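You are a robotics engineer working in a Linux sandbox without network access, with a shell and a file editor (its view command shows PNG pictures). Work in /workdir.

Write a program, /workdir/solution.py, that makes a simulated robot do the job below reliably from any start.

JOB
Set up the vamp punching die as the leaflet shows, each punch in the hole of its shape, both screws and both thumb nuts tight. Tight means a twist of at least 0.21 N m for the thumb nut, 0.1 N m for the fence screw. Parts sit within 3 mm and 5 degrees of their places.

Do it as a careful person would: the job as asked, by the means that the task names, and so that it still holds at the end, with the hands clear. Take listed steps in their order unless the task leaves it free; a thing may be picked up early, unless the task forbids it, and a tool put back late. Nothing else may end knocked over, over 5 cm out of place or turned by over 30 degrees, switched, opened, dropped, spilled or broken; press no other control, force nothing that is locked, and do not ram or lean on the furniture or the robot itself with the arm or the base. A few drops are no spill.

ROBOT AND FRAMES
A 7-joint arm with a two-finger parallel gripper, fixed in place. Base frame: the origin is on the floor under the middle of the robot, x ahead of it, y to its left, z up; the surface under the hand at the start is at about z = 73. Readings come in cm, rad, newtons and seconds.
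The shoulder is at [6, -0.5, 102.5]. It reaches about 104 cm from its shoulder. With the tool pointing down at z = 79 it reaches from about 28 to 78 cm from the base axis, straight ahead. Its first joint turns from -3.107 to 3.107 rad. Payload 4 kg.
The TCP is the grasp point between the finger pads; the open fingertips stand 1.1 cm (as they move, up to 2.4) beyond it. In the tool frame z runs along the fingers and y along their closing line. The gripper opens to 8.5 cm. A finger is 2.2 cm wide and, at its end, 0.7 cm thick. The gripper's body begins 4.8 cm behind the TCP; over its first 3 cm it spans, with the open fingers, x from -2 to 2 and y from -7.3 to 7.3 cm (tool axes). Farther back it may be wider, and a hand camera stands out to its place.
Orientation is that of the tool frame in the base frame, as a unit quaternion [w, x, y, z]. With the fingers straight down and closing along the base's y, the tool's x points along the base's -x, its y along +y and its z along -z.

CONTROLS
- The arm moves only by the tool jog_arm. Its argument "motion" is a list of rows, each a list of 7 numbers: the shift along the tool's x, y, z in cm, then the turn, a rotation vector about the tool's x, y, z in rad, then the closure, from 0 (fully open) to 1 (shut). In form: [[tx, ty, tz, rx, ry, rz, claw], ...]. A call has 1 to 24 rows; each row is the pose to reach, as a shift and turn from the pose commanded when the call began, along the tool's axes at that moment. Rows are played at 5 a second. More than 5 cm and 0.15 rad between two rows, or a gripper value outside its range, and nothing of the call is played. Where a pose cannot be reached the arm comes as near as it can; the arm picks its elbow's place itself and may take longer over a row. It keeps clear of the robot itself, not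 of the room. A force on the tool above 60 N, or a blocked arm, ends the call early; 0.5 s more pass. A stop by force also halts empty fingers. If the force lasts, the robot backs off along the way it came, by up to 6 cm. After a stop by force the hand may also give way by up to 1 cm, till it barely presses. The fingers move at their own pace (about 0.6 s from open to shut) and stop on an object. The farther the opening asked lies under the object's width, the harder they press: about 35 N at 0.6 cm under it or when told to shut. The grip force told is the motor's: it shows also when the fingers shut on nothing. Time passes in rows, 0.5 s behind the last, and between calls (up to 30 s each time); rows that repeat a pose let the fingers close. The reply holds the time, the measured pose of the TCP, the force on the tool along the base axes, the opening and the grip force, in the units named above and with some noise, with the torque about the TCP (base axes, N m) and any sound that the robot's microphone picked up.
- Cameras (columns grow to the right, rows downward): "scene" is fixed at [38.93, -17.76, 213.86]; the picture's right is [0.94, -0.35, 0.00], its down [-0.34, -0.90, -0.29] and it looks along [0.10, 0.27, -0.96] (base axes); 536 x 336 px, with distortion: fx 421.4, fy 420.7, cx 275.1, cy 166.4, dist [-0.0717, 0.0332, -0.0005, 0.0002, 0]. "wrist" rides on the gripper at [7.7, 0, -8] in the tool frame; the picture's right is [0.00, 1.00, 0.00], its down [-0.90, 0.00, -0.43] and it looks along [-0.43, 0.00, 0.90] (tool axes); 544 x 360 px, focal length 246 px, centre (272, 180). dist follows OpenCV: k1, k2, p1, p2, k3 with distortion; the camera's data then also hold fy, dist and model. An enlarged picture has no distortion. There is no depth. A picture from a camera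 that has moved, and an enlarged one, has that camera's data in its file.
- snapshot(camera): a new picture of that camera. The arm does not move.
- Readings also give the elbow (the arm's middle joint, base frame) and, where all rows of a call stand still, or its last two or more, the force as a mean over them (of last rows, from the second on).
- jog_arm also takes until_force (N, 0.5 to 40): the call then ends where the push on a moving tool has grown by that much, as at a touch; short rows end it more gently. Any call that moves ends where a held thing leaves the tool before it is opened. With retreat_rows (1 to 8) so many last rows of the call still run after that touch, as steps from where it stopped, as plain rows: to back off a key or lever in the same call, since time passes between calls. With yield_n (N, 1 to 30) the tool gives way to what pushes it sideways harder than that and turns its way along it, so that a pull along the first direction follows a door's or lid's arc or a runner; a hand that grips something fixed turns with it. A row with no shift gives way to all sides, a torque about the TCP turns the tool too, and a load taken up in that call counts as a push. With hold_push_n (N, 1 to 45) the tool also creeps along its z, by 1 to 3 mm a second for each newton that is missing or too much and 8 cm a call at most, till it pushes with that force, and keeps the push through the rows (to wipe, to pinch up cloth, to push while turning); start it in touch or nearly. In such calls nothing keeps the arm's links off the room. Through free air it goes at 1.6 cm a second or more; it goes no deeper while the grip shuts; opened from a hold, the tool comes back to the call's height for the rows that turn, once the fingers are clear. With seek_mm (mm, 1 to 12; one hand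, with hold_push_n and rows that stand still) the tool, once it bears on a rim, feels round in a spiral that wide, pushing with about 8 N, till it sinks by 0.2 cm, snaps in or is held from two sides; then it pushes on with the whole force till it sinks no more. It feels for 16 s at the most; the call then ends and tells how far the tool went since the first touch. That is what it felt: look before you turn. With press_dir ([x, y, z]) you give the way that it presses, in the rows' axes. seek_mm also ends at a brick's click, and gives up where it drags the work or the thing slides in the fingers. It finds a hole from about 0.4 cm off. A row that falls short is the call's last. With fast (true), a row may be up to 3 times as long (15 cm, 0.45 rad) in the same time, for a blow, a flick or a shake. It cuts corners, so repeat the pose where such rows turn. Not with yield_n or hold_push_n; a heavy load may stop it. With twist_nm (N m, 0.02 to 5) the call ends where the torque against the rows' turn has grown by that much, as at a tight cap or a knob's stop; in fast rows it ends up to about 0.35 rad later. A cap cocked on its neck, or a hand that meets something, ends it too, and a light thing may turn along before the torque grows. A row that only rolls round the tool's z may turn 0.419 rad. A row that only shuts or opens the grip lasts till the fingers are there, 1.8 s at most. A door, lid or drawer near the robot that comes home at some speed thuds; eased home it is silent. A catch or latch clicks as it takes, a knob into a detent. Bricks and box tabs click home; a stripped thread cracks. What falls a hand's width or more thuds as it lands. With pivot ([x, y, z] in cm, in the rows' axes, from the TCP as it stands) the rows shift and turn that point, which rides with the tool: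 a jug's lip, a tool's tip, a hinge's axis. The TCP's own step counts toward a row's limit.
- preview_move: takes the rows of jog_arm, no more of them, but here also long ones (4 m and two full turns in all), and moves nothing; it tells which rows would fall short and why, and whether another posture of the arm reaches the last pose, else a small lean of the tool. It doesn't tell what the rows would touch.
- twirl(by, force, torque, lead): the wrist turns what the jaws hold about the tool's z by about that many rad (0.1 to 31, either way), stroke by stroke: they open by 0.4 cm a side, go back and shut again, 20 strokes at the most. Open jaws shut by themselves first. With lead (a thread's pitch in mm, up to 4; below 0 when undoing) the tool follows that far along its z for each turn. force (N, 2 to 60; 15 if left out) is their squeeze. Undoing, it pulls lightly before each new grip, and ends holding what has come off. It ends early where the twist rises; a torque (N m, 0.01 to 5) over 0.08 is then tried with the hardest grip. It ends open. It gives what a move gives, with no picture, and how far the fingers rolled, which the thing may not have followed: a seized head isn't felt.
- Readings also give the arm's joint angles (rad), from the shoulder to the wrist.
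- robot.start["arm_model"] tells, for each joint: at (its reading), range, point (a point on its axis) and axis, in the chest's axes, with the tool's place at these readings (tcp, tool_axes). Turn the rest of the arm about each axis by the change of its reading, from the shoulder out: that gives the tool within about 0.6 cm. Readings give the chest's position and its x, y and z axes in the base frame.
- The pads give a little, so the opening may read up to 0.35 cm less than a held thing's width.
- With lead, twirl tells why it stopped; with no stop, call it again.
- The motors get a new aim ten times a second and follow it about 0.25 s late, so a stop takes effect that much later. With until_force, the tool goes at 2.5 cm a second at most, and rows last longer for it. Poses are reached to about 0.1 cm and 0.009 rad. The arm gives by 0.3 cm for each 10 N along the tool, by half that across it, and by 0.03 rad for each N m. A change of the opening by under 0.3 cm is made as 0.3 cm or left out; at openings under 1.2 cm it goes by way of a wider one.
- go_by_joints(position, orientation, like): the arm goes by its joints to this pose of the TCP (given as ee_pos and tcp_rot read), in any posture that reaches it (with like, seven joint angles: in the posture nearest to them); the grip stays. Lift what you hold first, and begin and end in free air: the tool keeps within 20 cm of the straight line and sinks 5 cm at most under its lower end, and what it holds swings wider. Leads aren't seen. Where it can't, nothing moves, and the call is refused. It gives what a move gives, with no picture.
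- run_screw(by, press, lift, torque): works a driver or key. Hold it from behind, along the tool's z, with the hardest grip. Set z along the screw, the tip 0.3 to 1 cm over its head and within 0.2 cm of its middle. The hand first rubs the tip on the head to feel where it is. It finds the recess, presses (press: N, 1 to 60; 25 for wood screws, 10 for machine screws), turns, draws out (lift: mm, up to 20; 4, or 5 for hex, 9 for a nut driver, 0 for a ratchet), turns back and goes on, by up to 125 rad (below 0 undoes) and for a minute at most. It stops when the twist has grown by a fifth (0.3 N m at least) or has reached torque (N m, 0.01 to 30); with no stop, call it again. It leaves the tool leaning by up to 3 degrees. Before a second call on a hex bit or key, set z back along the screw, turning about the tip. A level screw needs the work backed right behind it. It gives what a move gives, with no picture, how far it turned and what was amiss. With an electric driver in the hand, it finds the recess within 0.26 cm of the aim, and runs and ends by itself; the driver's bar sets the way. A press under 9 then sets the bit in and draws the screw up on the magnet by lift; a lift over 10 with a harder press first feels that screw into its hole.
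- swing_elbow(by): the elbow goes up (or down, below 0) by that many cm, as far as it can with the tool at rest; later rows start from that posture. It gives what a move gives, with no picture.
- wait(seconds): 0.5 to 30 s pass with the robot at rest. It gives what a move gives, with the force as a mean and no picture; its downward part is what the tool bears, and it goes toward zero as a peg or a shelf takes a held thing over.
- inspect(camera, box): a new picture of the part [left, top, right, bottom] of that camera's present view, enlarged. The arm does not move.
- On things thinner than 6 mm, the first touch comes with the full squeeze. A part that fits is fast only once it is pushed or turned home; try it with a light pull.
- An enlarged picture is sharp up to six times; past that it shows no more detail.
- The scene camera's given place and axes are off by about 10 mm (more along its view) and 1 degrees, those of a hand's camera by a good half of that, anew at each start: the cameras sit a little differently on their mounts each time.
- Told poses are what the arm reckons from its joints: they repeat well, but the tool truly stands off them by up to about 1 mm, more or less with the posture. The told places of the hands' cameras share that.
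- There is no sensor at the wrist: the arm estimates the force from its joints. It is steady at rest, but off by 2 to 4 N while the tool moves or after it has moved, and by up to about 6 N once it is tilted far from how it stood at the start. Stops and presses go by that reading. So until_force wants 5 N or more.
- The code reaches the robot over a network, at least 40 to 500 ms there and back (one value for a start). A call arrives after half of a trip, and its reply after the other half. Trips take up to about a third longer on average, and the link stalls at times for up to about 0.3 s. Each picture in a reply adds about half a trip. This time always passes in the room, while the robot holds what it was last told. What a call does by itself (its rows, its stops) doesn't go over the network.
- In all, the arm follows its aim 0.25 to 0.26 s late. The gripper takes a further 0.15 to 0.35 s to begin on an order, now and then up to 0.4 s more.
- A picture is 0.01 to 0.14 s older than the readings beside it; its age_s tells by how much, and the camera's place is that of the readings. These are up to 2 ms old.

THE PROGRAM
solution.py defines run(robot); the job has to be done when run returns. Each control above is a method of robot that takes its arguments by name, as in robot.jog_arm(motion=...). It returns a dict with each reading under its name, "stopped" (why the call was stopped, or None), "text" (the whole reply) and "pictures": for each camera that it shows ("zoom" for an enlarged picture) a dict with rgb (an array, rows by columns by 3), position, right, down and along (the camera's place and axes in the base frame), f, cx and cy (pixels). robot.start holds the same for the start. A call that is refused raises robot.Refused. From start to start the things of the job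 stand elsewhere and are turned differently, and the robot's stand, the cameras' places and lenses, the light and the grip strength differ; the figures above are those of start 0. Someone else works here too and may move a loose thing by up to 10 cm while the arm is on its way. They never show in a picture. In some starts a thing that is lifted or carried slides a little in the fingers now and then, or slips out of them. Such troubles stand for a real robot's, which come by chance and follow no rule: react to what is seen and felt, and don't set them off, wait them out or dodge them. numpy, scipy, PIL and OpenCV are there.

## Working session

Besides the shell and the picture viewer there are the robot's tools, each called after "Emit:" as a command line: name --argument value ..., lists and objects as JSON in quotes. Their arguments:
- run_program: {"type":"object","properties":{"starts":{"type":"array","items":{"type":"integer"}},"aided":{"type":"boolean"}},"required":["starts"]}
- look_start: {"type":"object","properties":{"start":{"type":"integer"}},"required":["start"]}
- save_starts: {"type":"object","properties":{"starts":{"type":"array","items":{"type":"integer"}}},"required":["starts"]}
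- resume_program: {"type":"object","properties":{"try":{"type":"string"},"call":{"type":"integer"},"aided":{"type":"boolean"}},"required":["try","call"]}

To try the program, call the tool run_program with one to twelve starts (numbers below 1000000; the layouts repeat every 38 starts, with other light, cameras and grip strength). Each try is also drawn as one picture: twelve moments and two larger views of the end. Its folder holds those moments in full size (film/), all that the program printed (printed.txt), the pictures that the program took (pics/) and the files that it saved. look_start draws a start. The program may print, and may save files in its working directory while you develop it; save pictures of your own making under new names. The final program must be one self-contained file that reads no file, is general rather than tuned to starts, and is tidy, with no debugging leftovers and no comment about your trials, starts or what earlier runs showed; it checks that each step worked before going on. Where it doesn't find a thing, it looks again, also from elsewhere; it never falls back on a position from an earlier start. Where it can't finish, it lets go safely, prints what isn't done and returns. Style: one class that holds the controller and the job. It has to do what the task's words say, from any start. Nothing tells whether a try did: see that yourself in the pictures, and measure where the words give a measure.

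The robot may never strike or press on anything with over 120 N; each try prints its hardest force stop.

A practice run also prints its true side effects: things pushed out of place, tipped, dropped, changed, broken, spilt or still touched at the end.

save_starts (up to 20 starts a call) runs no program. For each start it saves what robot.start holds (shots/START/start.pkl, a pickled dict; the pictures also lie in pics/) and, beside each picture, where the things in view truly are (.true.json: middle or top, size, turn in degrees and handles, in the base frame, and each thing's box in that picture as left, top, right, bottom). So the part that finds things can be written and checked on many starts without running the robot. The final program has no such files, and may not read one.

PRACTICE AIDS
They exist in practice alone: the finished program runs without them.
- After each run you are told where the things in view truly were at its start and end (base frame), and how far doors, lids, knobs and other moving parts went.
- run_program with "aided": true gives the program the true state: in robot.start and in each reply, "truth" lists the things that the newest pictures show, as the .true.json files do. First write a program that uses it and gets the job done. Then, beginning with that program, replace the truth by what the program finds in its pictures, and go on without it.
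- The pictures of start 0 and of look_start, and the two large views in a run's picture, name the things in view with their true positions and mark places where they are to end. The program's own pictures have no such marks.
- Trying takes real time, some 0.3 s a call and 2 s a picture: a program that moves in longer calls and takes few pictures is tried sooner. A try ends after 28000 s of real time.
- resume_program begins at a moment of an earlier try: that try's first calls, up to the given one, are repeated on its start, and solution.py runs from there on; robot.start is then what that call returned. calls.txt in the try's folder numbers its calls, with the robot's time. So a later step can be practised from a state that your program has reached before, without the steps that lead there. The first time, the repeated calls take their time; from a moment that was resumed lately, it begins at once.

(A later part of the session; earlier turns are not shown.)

```bash
cd /workdir; wc -l src/*.py dev/*.py | tail -50
```

```text
   141 src/a_geom.py
   297 src/b_vision.py
    76 src/c_1parts.py
   143 src/c_search.py
   105 src/d_arm.py
   241 src/d_plan.py
   515 src/e_class.py
     2 dev/all.py
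    40 dev/cal.py
   115 dev/explib.py
    10 dev/frames.py
    14 dev/handpic.py
    20 dev/holds.py
    37 dev/hooks.py
    21 dev/kin.py
    28 dev/meas.py
    30 dev/mk_hand.py
    59 dev/mock.py
    11 dev/mont.py
    68 dev/motion0.py
    15 dev/rect.py
     4 dev/run_collect.py
    24 dev/run_main.py
     5 dev/sub.py
    10 dev/t_arm.py
    12 dev/t_cal.py
    16 dev/t_cand.py
     8 dev/t_cmp.py
    26 dev/t_col.py
    23 dev/t_dims.py
    10 dev/t_find.py
    10 dev/t_hand.py
    26 dev/t_plan.py
    15 dev/t_plates.py
    17 dev/t_small.py
    15 dev/t_spots.py
     6 dev/t_things.py
    93 dev/vlib.py
  2308 total
```

```bash
cd /workdir; cat src/e_class.py | head -520
```

```text
# ---------------------------------------------------------------- the job

class Setback(Exception):
    """A step did not work out."""


class DieSetter:
    """Finds the die and its parts with the hand's camera and puts them together."""

    def __init__(self, robot):
        self.robot = robot
        self.read(robot.start)
        self.goal = self.here
        self.claw = 1 - min(self.opening / FULL_OPENING, 1)
        self.lens = robot.start['pictures']['wrist']
        self.told_mount = inv(self.here) @ self.told_eye(self.lens)
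        self.correction = np.eye(4)
        self.frame = self.backdrop = self.room = self.held = self.wanted = self.seat = None
        self.things = []
        self.surveys = 0
        self.outdated = True

    # ------------------------------------------------------------ moving

    def read(self, reply):
        self.here = pose(reply['ee_pos'], Rotation.from_quat(np.roll(reply['tcp_rot'], -1)).as_rotvec())
        self.joints = np.array(reply['joint angles'])
        self.opening = reply['grip_width']
        return reply

    def play(self, poses, **guards):
        """Takes the tool through the poses. Returns why it stopped early, or None."""
        while poses:
            back, rows = inv(self.goal), []
            for place in poses[:24]:
                step = back @ place
                if rows and norm(turn_of(step)) > 1.5:
                    break
                rows.append([*step[:3, 3], *turn_of(step), self.claw])
            reply = self.read(self.robot.jog_arm(motion=rows, **guards))
            if reply['stopped'] or 'out of reach' in reply['text']:
                self.goal = self.here
                return reply['stopped'] or 'a pose is out of reach'
            self.goal, poses = poses[len(rows) - 1], poses[len(rows):]
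        return None

    def move(self, poses):
        """Goes through free air and comes to rest."""
        stopped = self.play(poses + poses[-1:] * 2)
        if stopped:
            raise Setback(stopped)
        self.goal = between(self.goal, self.here, 0.5)

    def set_opening(self, opening):
        self.claw = float(np.clip(1 - opening / FULL_OPENING, 0, 1))
        self.read(self.robot.jog_arm(motion=[[0] * 6 + [self.claw]]))

    def lack(self, tool):
        """How much higher than this pose the hand and what it holds have to be for free travel."""
        if self.room is None:
            return 0
        points = np.concatenate(hand_points(1, 6))
        if self.held:
            points = np.r_[points, carry(inv(self.held.grip.pose), self.held.thing.sort.body.points)]
        return sunk(self.room.near, carry(tool, points)) + 1.2

    def route(self, start, target, joints):
        """Poses along a way that clears everything, up from the start and down to the target; None if there is none."""
        ends = raised(start, self.lack(start)), target
        for _ in range(20):
            way = swing(*ends, joints)
            lacking = max(map(self.lack, way))
            if lacking < 0.3:
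                up = line(start, ends[0]) + [ends[0]] if ends[0] is not start else []
                down = [ends[1]] + line(ends[1], target) if ends[1] is not target else []
                return up + way + down
            level = min(end[2, 3] for end in ends) + lacking + 0.5
            ends = [raised(end, level - end[2, 3]) for end in ends]
        return None

    def travel(self, target):
        """Goes to the target, or as low over it as is safe."""
        target = raised(target, self.lack(target))
        way = self.route(self.goal, target, self.joints)
        if way is None or self.lack(target) > 1:
            raise Setback('the way is not free')
        self.move(way)
        if abs(self.joints[2]) > 0.6:
            self.read(self.robot.swing_elbow(by=30))

    def take_posture(self, target):
        """Goes to a pose in free air with the elbow straight up."""
        try:
            self.read(self.robot.go_by_joints(
                position=target[:3, 3].tolist(), like=joints_for(target).tolist(),
                orientation=np.roll(Rotation.from_matrix(target[:3, :3]).as_quat(), 1).tolist()))
            self.goal = self.here
        except self.robot.Refused:
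            pass
        self.travel(target)

    @staticmethod
    def backed_off(tool, distance):
        """The pose moved as nearly upward as the fingers can slide along what is between them."""
        return nudged(tool, unit(Z - tool[2, 1] * tool[:3, 1]) * distance)

    def lower(self, tool, slowly, force):
        """Brings the tool down to this pose, the last cm slowly, or till it meets the force. Returns the way left."""
        above, near = self.backed_off(tool, max(slowly, 2.5)), self.backed_off(tool, slowly)
        if self.goal[2, 3] > above[2, 3] + 0.3:
            way = line(self.goal, above, 2) + line(above, near, 1)
        else:
            way = []
        self.play(way + line((way or [self.goal])[-1], tool, 0.24) + [tool] * 2, until_force=force)
        return self.here[2, 3] - tool[2, 3]

    def withdraw(self):
        self.move(line(self.goal, self.backed_off(self.goal, 2.5), 0.9))

    # ------------------------------------------------------------ looking

    @staticmethod
    def told_eye(picture):
        return np.r_[np.c_[picture['right'], picture['down'], picture['along'], picture['position']], [[0, 0, 0, 1]]]

    @property
    def mount(self):
        return self.told_mount @ self.correction

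    @property
    def heading(self):
        """The direction of the die's y axis."""
        return np.arctan2(self.frame[1, 1], self.frame[0, 1])

    def photo(self, points, margin):
        """A picture of the hand's camera that is enlarged to these points and a margin (cm) round them."""
        lens = self.lens
        size = np.array(lens['rgb'].shape[1::-1])
        seen = carry(inv(self.here @ self.mount), points)
        pixels = project(Record(f=lens['f'], centre=(lens['cx'], lens['cy'])), seen)
        span = np.ptp(pixels, axis=0) + 2 * margin * lens['f'] / seen[:, 2].mean()
        half = size / 2 * np.clip((span / size).max(), 1 / 6, 0.99)
        middle = np.clip((pixels.min(0) + pixels.max(0)) / 2, half, size - half)
        picture = self.robot.inspect(camera='wrist', box=np.r_[middle - half, middle + half].tolist())['pictures']['zoom']
        told = self.told_eye(picture)
        return Record(rgb=picture['rgb'], f=picture['f'], centre=np.array([picture['cx'], picture['cy']]) - 0.5,
                      scale=picture['f'] / seen[:, 2].mean(), told=told, eye=told @ self.correction, opening=self.opening,
                      blockers=[(fingers(self.opening), inv(self.mount))])

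    def viewpoint(self, point, yaw, distance, lean=(0, 0, 0)):
        """A pose from which the camera sees the point above the fingers, looking down but for the lean."""
        sight = carry(self.mount, unit(np.array([0, -0.24, 1])) * distance)
        outward = np.cross(carry(pose(turn=Z * bearing(point)), X), Z)
        options = []
        for extra in deg(np.arange(-40, 51, 5)):
            tool = pose(point, outward * extra) @ pose(turn=lean) @ hand(yaw, deg(12)) @ pose(-sight)
            options.append((-abs(extra) - 2 * strain(tool) - 0.1 * max(0, self.lack(tool)), tool))
        return best_of(options)[1]

    def finger_views(self):
        views = []
        for opening in (7, 1.2):
            self.set_opening(opening)
            views.append(changed(self.photo(carry(self.here @ PAD_FRAME, pads(self.opening).points), 1.1), blockers=[]))
        return views

    def calibrate(self, finger_views, die_views=()):
        """Finds where the camera really sits on the hand, together with the die's place if that is in view."""
        start, frame = self.correction, self.frame

        def corrected(figures):
            return start @ pose(figures[:3], figures[3:6])

        def moved(figures):
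            return nudged(frame, figures[6:9], Z * figures[9])

        sightings = [(view, pads(view.opening), lambda figures: inv(self.told_mount @ corrected(figures)) @ PAD_FRAME)
                     for view in finger_views]
        sightings += [(view, BASE.body, lambda figures, view=view: inv(view.told @ corrected(figures)) @ moved(figures))
                      for view in die_views]
        figures, (support, _) = align(sightings, [0.3] * 3 + [0.01] * 3 + [1, 1, 1, 0.05],
                                      (0.2, 0.2, 0.15, 0.1, 0.1, 0.05, 0.05))
        self.correction = corrected(figures)
        if die_views:
            self.frame = moved(figures)
        return support.min()

    def find_fingers(self, views, reach, step):
        """Calibrates the camera on the finger pads alone, which are sought within the reach."""
        shifts = grid_of(step, 0.6 * reach, 0.6 * reach, reach)
        score = sum(slide([changed(view, eye=np.eye(4))], pads(view.opening), [inv(self.mount) @ PAD_FRAME], [shifts], 0.6 * step)
                    for view in views)
        self.correction = self.correction @ pose(-shifts[score.argmax()])
        self.calibrate(views)

    def find_die(self):
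        """Finds the die's base and calibrates the camera on it and on the finger pads."""
        first = bearing(self.here[:3, 3])
        for offset in deg([0, -30, 30, -15, 15, -55]):
            middle = carry(pose(SHOULDER * (1, 1, 0), Z * (first + offset)), [53, 0, 73.5])
            self.take_posture(self.viewpoint(middle, first + offset, 46))
            finger_views = self.finger_views()
            shifts = grid_of(0.16, 1.6, 1.6, 2.6) @ finger_views[0].eye[:3, :3].T
            score = sum(slide([view], pads(view.opening), [view.eye @ inv(self.mount) @ PAD_FRAME], [shifts], 0.1)
                        for view in finger_views)
            self.correction = self.correction @ pose(-shifts[score.argmax()] @ finger_views[0].eye[:3, :3])
            self.calibrate(finger_views)
            area = pose(middle, Z * (first + offset)) @ pose((-24, -42, 0))
            views = [self.photo(carry(area, [(4, side, 0), (44, side + 44, 0)]), 0) for side in (0, 40)]
            self.frame = best_of(refine(views, BASE.body, place, (1, 1, 1, 0, 0, 0.05), (0.8, 0.6, 0.4, 0.3, 0.2))
                                 for place in outline_matches(plan_edges(views, area @ pose(Z * 2), (48, 84), 0.4), BASE)[:12])[1]
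            views = []
            for yaw, lean in ((-80, 0), (0, -18), (80, 0), (20, 28)):
                self.travel(self.viewpoint(carry(self.frame, Z * 3), self.heading + deg(yaw), 28, self.frame[:3, 0] * deg(lean)))
                views.append(self.photo(carry(self.frame, BASE.body.points), 1.5))
                self.frame = best_pose(views, BASE.body, [self.frame], grid_of(0.2, 1.4, 1.4, 1.4), 0.15)
                self.frame = refine(views, BASE.body, self.frame, (1, 1, 1, 0, 0, 0.05), (0.4, 0.3, 0.2))[1]
            quality = self.calibrate(finger_views, views)
            self.note('calib', quality, self.correction[:3, 3], turn_of(self.correction), self.frame[:3, 3], turn_of(self.frame))
            if quality > 0.3:
                self.things = [Record(sort=BASE, place=self.frame, seated=True, trusted=True)]
                self.backdrop = BACKDROP, self.frame
                self.chart()
                return
        raise Setback('the die is not to be found')

    def find_leaflet(self):
        """Finds the leaflet's stand. Till then the hand keeps away from all that is behind the board's rail."""
        places = [self.frame @ pose((0, 21, -0.9), Z * turn) @ pose(turn=X * deg(60)) for turn in deg(np.arange(-24, 25, 2))]
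        shifts = grid_of(0.7, 21, 7, 0) @ self.frame[:3, :3].T
        for lean in deg([38, 25]):
            self.travel(self.viewpoint(carry(self.frame, (0, 25, 8)), self.heading, 46, self.frame[:3, 0] * lean))
            views = [self.photo(carry(places[12], LEAFLET.points), 12)]
            support, place = refine(views, LEAFLET, best_pose(views, LEAFLET, places, shifts, 0.5),
                                    (1, 1, 0.3, 0.03, 0.03, 0.05), (1.5, 1, 0.7, 0.5))
            self.note('leaflet', support, self.where(place))
            if support > 0.5:
                self.backdrop = STAND, place
                return self.chart()

    def bodies(self, but=None):
        return [(thing.sort.bulk, thing.place) for thing in self.things if thing.trusted and thing is not but]

    def chart(self, but=None):
        """Maps the heights of all that is known."""
        bodies = [(thing.sort.bulk, thing.place) for thing in self.things if thing is not but]
        self.room = surroundings(relief(self.frame[:3, 3], [(BOARD, self.frame), self.backdrop] + bodies))

    def footing(self, but=None):
        """The map of what a loose part may rest on."""
        return widened(relief(self.frame[:3, 3], [(BOARD, self.frame)] + self.bodies(but)), -0.1)

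    def survey_views(self):
        """Pictures of the whole board from three sides; each survey takes them from other places."""
        columns = (-28, 0, 28) if self.surveys % 3 < 2 else (-42, -14, 14, 42)
        way = (-1) ** self.surveys
        self.surveys += 1
        views = []
        for column, (forward, sideways), row in product(columns, ((14, -19), (-15, 0), (14, 19)), (7, -15.5)):
            tile = self.frame @ pose((column, row, 1))
            lean = tile[:3, :3] @ deg([way * forward + 0.6 * (row + 5), sideways - 0.4 * column, 0])
            self.travel(self.viewpoint(tile[:3, 3], self.heading, 37, lean))
            views.append(self.photo(carry(tile, np.c_[diamond(1) * (24, 17.5), np.zeros(4)]), 0.4))
        return views

    def find_things(self, views):
        """Finds anew all that is not yet in its seat."""
        self.things = [thing for thing in self.things if thing.seated]
        area, extent = self.frame @ pose((-54, -27, 0)), (108, 46)
        edges_at = lru_cache(lambda height: plan_edges(views, area @ pose(Z * height), extent, 0.3))
        for sort in FLAT_SORTS + SMALL_SORTS:
            count = sort.count - sum(thing.sort is sort for thing in self.things)
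            if not count:
                continue
            seen = amid(views, self.bodies() + [self.backdrop] + [(FLOOR, self.frame)] * (sort is SCREW))
            if sort.colour:
                fits = find_small(seen, sort, count, area, extent, self.footing())
            else:
                fits = find_flat(seen, edges_at, sort, self.footing())
            if self.seat is not None and sort is self.wanted:
                fits = distinct(sort, fits + [refine(seen, sort.body, self.seat, (0.2, 0.2, 0.3, 0.05, 0.05, 0.05), (0.3, 0.2, 0.1))])
            self.note('found', sort.name, np.array([support for support, _ in fits]))
            for support, place in fits[:count + 2 * (sum(support > sort.sure for support, _ in fits) < count)]:
                middle = carry(place, sort.body.middle)
                if support > 0.75 * sort.sure and all(norm(carry(thing.place, thing.sort.body.middle) - middle) > 0.9
                                                      for thing in self.things):
                    self.things.append(Record(sort=sort, place=place, seated=False, trusted=count > 0 and support > sort.sure))
                    count -= 1
        self.outdated = False
        self.chart()

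    def examine(self, thing):
        """Looks closely at a thing from two sides and corrects its place. Forgets it if it is not there."""
        sort = thing.sort
        self.chart()
        middle = carry(thing.place, sort.body.middle)
        outward = carry(pose(turn=Z * bearing(middle)), X)
        views = []
        for lean in sorted((-22, 22), key=lambda lean: lean * np.cross(outward, self.here[:3, 3] - middle)[2]):
            self.travel(self.viewpoint(middle, bearing(middle), 20 if sort.colour else 25, outward * deg(lean)))
            views.append(self.photo(carry(thing.place, sort.body.points), 1.6))
        views, ground = amid(views, self.bodies(thing)), self.footing(thing)
        shifted = best_pose(views, sort.body, [thing.place], grid_of(0.12, 0.6, 0.6, 0.6), 0.08)
        fits = [refine(views, sort.body, place, (0.2, 0.2, 0.2, 0.1, 0.1, 0.1), (0.2, 0.12, 0.08, 0.08))
                for place in (thing.place, shifted)]
        if sort.colour and (best_of(fits)[0] < sort.sure + 0.1 or abs(thing.place[2, 2]) < 0.98):
            fits += find_small(views, sort, 1, pose((*middle[:2] - 4, self.frame[2, 3])), (8, 8), ground)[:1]
        support, place = best_of(fits)
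        self.note('examine', sort.name, np.array([fit[0] for fit in fits]), self.where(place), 'was', self.where(thing.place))
        if support < sort.sure:
            self.forget(thing)
            raise Setback(f'the {sort.name} is not where it was')
        thing.place, thing.trusted = settled(views, sort, place, ground), True

    def forget(self, thing):
        """Gives up a place at which a thing is not; if it surely was there, all loose things have to be found anew."""
        self.things = [other for other in self.things if other is not thing]
        self.outdated |= thing.trusted

    # ------------------------------------------------------------ handling

    def pick(self, thing, grip):
        """Takes a thing up, after a last look from right above."""
        sort = thing.sort
        tool = tool_for(grip, sort, thing.place, self.room)
        self.claw = 1 - max(grip.opening, 4) / FULL_OPENING
        self.travel(raised(tool, 4.5))
        views = amid([self.photo(carry(thing.place, sort.body.points), 1.2)], self.bodies(thing))
        support, place = refine(views, sort.body, thing.place, (0.1, 0.1, 0, 0, 0, 0.03), (0.15, 0.1, 0.08))
        self.note('last look', round(support, 2), (place - thing.place)[:3, 3], 'tool', self.where(tool), self.joints)
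        if support < 0.6 * sort.sure:
            raise Setback(f'the {sort.name} has moved')
        tool = place @ inv(thing.place) @ tool
        self.set_opening(grip.opening)
        short = self.lower(tool, 0.8, 7)
        if short > 0.35:
            raise Setback(f'the fingers meet something over the {sort.name}')
        if self.goal is not tool:
            self.move([nudged(self.goal, Z * 0.12)])
        self.set_opening(0)
        self.held = Record(thing=thing, grip=grip, origin=thing.place)
        self.note('gripped', round(short, 2), self.opening, round(grip.width, 2))
        if not -0.4 - sort.give < self.opening - grip.width < 0.3:
            self.release()
            raise Setback(f'the fingers did not close on the {sort.name}')
        self.withdraw()

    def check_hold(self):
        """Looks how the part sits in the fingers now. Returns how far its points have moved there."""
        grip, sort = self.held.grip, self.held.thing.sort
        if self.opening < 0.3:
            raise Setback(f'the {sort.name} has slipped out')
        expected = inv(grip.pose)
        views = [changed(self.photo(carry(self.here @ expected, sort.body.points), 1.3), eye=self.mount)]
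        support, place = find_in_hand(views, sort, expected, Z * (tip_reach(grip.width) - 0.75))
        moved = norm(carry(place, sort.body.points) - carry(expected, sort.body.points), axis=1).max()
        self.note('in hand', round(support, 2), round(moved, 2), (place - expected)[:3, 3], turn_of(place @ inv(expected)), self.opening)
        self.held.grip = changed(grip, pose=inv(place))
        return moved

    def put(self, place, seating):
        """Brings the held part to the place, feeling for the way in if that is its seat."""
        sort = self.held.thing.sort
        planned = tool_for(self.held.grip, sort, place, self.room)
        place = planned @ inv(self.held.grip.pose)
        self.travel(raised(planned, 3))
        slipped = self.check_hold() > 0.3
        tool = place @ self.held.grip.pose
        if slipped:
            if seating and hand_costs(tool, self.held.grip, self.room, 0.1)[0] == np.inf:
                raise Setback(f'the {sort.name} has slid in the fingers')
            self.travel(raised(tool, 3))
        way_in = sunk(self.room.roomy, carry(place, sort.body.points))
        short = self.lower(tool, way_in + 0.6, 12 if seating else 6)
        self.note('put', round(short, 2), self.where(tool), self.joints)
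        if seating and short > 0.4 + 0.3 * (sort is NUT):
            self.play([self.goal] * 3, hold_push_n=10, seek_mm=5, press_dir=(-self.goal[2, :3]).tolist())
            self.goal = self.here
            short = self.here[2, 3] - tool[2, 3]
            self.note('sought', round(short, 2), (self.here - tool)[:3, 3])
            if short > 0.4 + 0.3 * (sort is NUT):
                raise Setback(f'the {sort.name} does not go into its seat')
        self.held.thing.place = nudged(place, -Z * sort.drop * seating)

    def release(self):
        self.set_opening(self.held.grip.opening)
        self.held = None
        self.withdraw()

    def set_aside(self):
        """Puts what the hand holds down on a free spot."""
        thing, grip = self.held.thing, self.held.grip
        self.withdraw()
        places = sorted(resting_places(thing.sort, self.room.wide, self.frame[2, 3]), key=lambda option: option[0])
        for _, place in places + [(0, self.held.origin)]:
            if tool_for(grip, thing.sort, place, self.room) is not None:
                self.put(place, False)
                break
        self.release()

    def drag(self, thing):
        """Presses the shut fingers on a part and draws it to where there is room for them. Returns whether it could."""
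        tool, shift = choose_drag(thing.sort, thing.place, self.room, self.frame[2, 3])
        if tool is None:
            return False
        self.note('drag', self.where(tool), shift @ self.frame[:3, :3])
        self.claw = 1
        self.travel(raised(tool, 3))
        self.lower(nudged(tool, -0.4 * Z), 1.2, 5)
        self.play([self.goal] * 3 + line(self.goal, nudged(self.goal, shift), 0.25), hold_push_n=8,
                  press_dir=(-self.goal[2, :3]).tolist())
        self.goal = self.here
        self.withdraw()
        thing.place = nudged(thing.place, shift)
        return True

    def clear_neighbour(self, thing):
        """Takes the nearest loose part away from a thing. Returns whether it could."""
        def distance(other):
            ends = [carry(one.place, one.sort.body.points[::4]) for one in (thing, other)]
            return norm(ends[0][:, None] - ends[1], axis=2).min()

        parts = [other for other in self.things if other is not thing and not other.seated and other.sort.name in PART_NAMES]
        for other in sorted(parts, key=distance):
            if distance(other) < 6:
                self.note('neighbour', other.sort.name)
                self.examine(other)
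                if self.shift(other, None):
                    self.examine(other)
                    return True
        return False

    def recover(self):
        """Frees the hand after a setback."""
        if self.held and self.opening > 0.3:
            self.set_aside()
        elif self.held:
            self.forget(self.held.thing)
            self.held = None
        self.travel(self.goal)

    def candidate(self, sort, seat):
        """The loose thing of this sort to go on with; the board is surveyed if none is known."""
        for surveyed in (False, True):
            loose = [thing for thing in self.things if thing.sort is sort and not thing.seated]
            if loose and not self.outdated:
                return min(loose, key=lambda thing: (not thing.trusted, norm((thing.place - seat)[:3, 3])))
            if not surveyed:
                self.find_things(self.survey_views())
        raise Setback(f'no {sort.name} is to be found')

    def shift(self, thing, seat):
        """Takes a thing to its seat, or else to where it can be gripped better. Returns whether it could."""
        self.chart(but=thing)
        for gap in (0.35, 0.17):
            grip, place = choose_grip(thing.sort, thing.place, seat, self.room, self.frame[2, 3], gap)
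            if grip:
                self.note('plan', thing.sort.name, grip.costs, grip.width, gap, 'seat' if place is seat else self.where(place))
                self.pick(thing, grip)
                self.put(place, place is seat)
                self.release()
                return True
        return False

    def install(self, sort, seat):
        """Goes on till a part of this sort is seen to be in the seat."""
        self.wanted, self.seat = sort, seat
        trouble = f'the {sort.name} does not stay in its seat'
        for _ in range(12):
            try:
                thing = self.candidate(sort, seat)
                self.examine(thing)
                gap, angle = likeness(sort, thing.place, seat)
                if gap < 0.25 and angle < deg(8 if sort.colour else 1.5):
                    thing.place, thing.seated = seat, True
                    return thing
                if not (self.shift(thing, nudged(seat, Z * sort.drop)) or self.drag(thing) or self.clear_neighbour(thing)):
                    raise Setback(f'the {sort.name} cannot be gripped')
            except Setback as setback:
                trouble = str(setback)
                self.note('SETBACK', trouble)
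                self.recover()
        raise Setback(trouble)

    def tighten(self, thing):
        """Turns a screw or nut down with the fingers till it takes its torque."""
        sort, thread = thing.sort, thing.sort.thread
        self.chart(but=thing)
        width = np.ptp(sort.outline[:, 0])
        point = carry(thing.place, Z * (sort.grip[0] + 0.1 + tip_reach(width)))
        tool = pose(point) @ hand(bearing(point))
        self.claw = 1 - (width + 0.8) / FULL_OPENING
        self.travel(raised(tool, 3))
        self.lower(tool, 0.8, 7)
        for _ in range(8):
            reply = self.read(self.robot.twirl(by=31, force=15, lead=thread.lead, torque=thread.torque))
            self.note('twirl', reply['stopped'], reply['fingers rolled'], (self.here - tool)[:3, 3])
            if 'torque asked' in (reply['stopped'] or ''):
                break
        self.goal, self.claw = self.here, 1 - self.opening / FULL_OPENING
        self.withdraw()
        thing.place = nudged(thing.place, -Z * thread.length)
        self.examine(thing)

    def work(self):
        self.find_die()
        self.find_leaflet()
        for sort, seat in LEAFLET_STEPS:
            self.install(sort, self.frame @ seat)
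            seated = [thing for thing in self.things if thing.sort is sort and thing.seated]
            if sort.thread and len(seated) == sort.count:
                for thing in seated:
                    self.tighten(thing)
```

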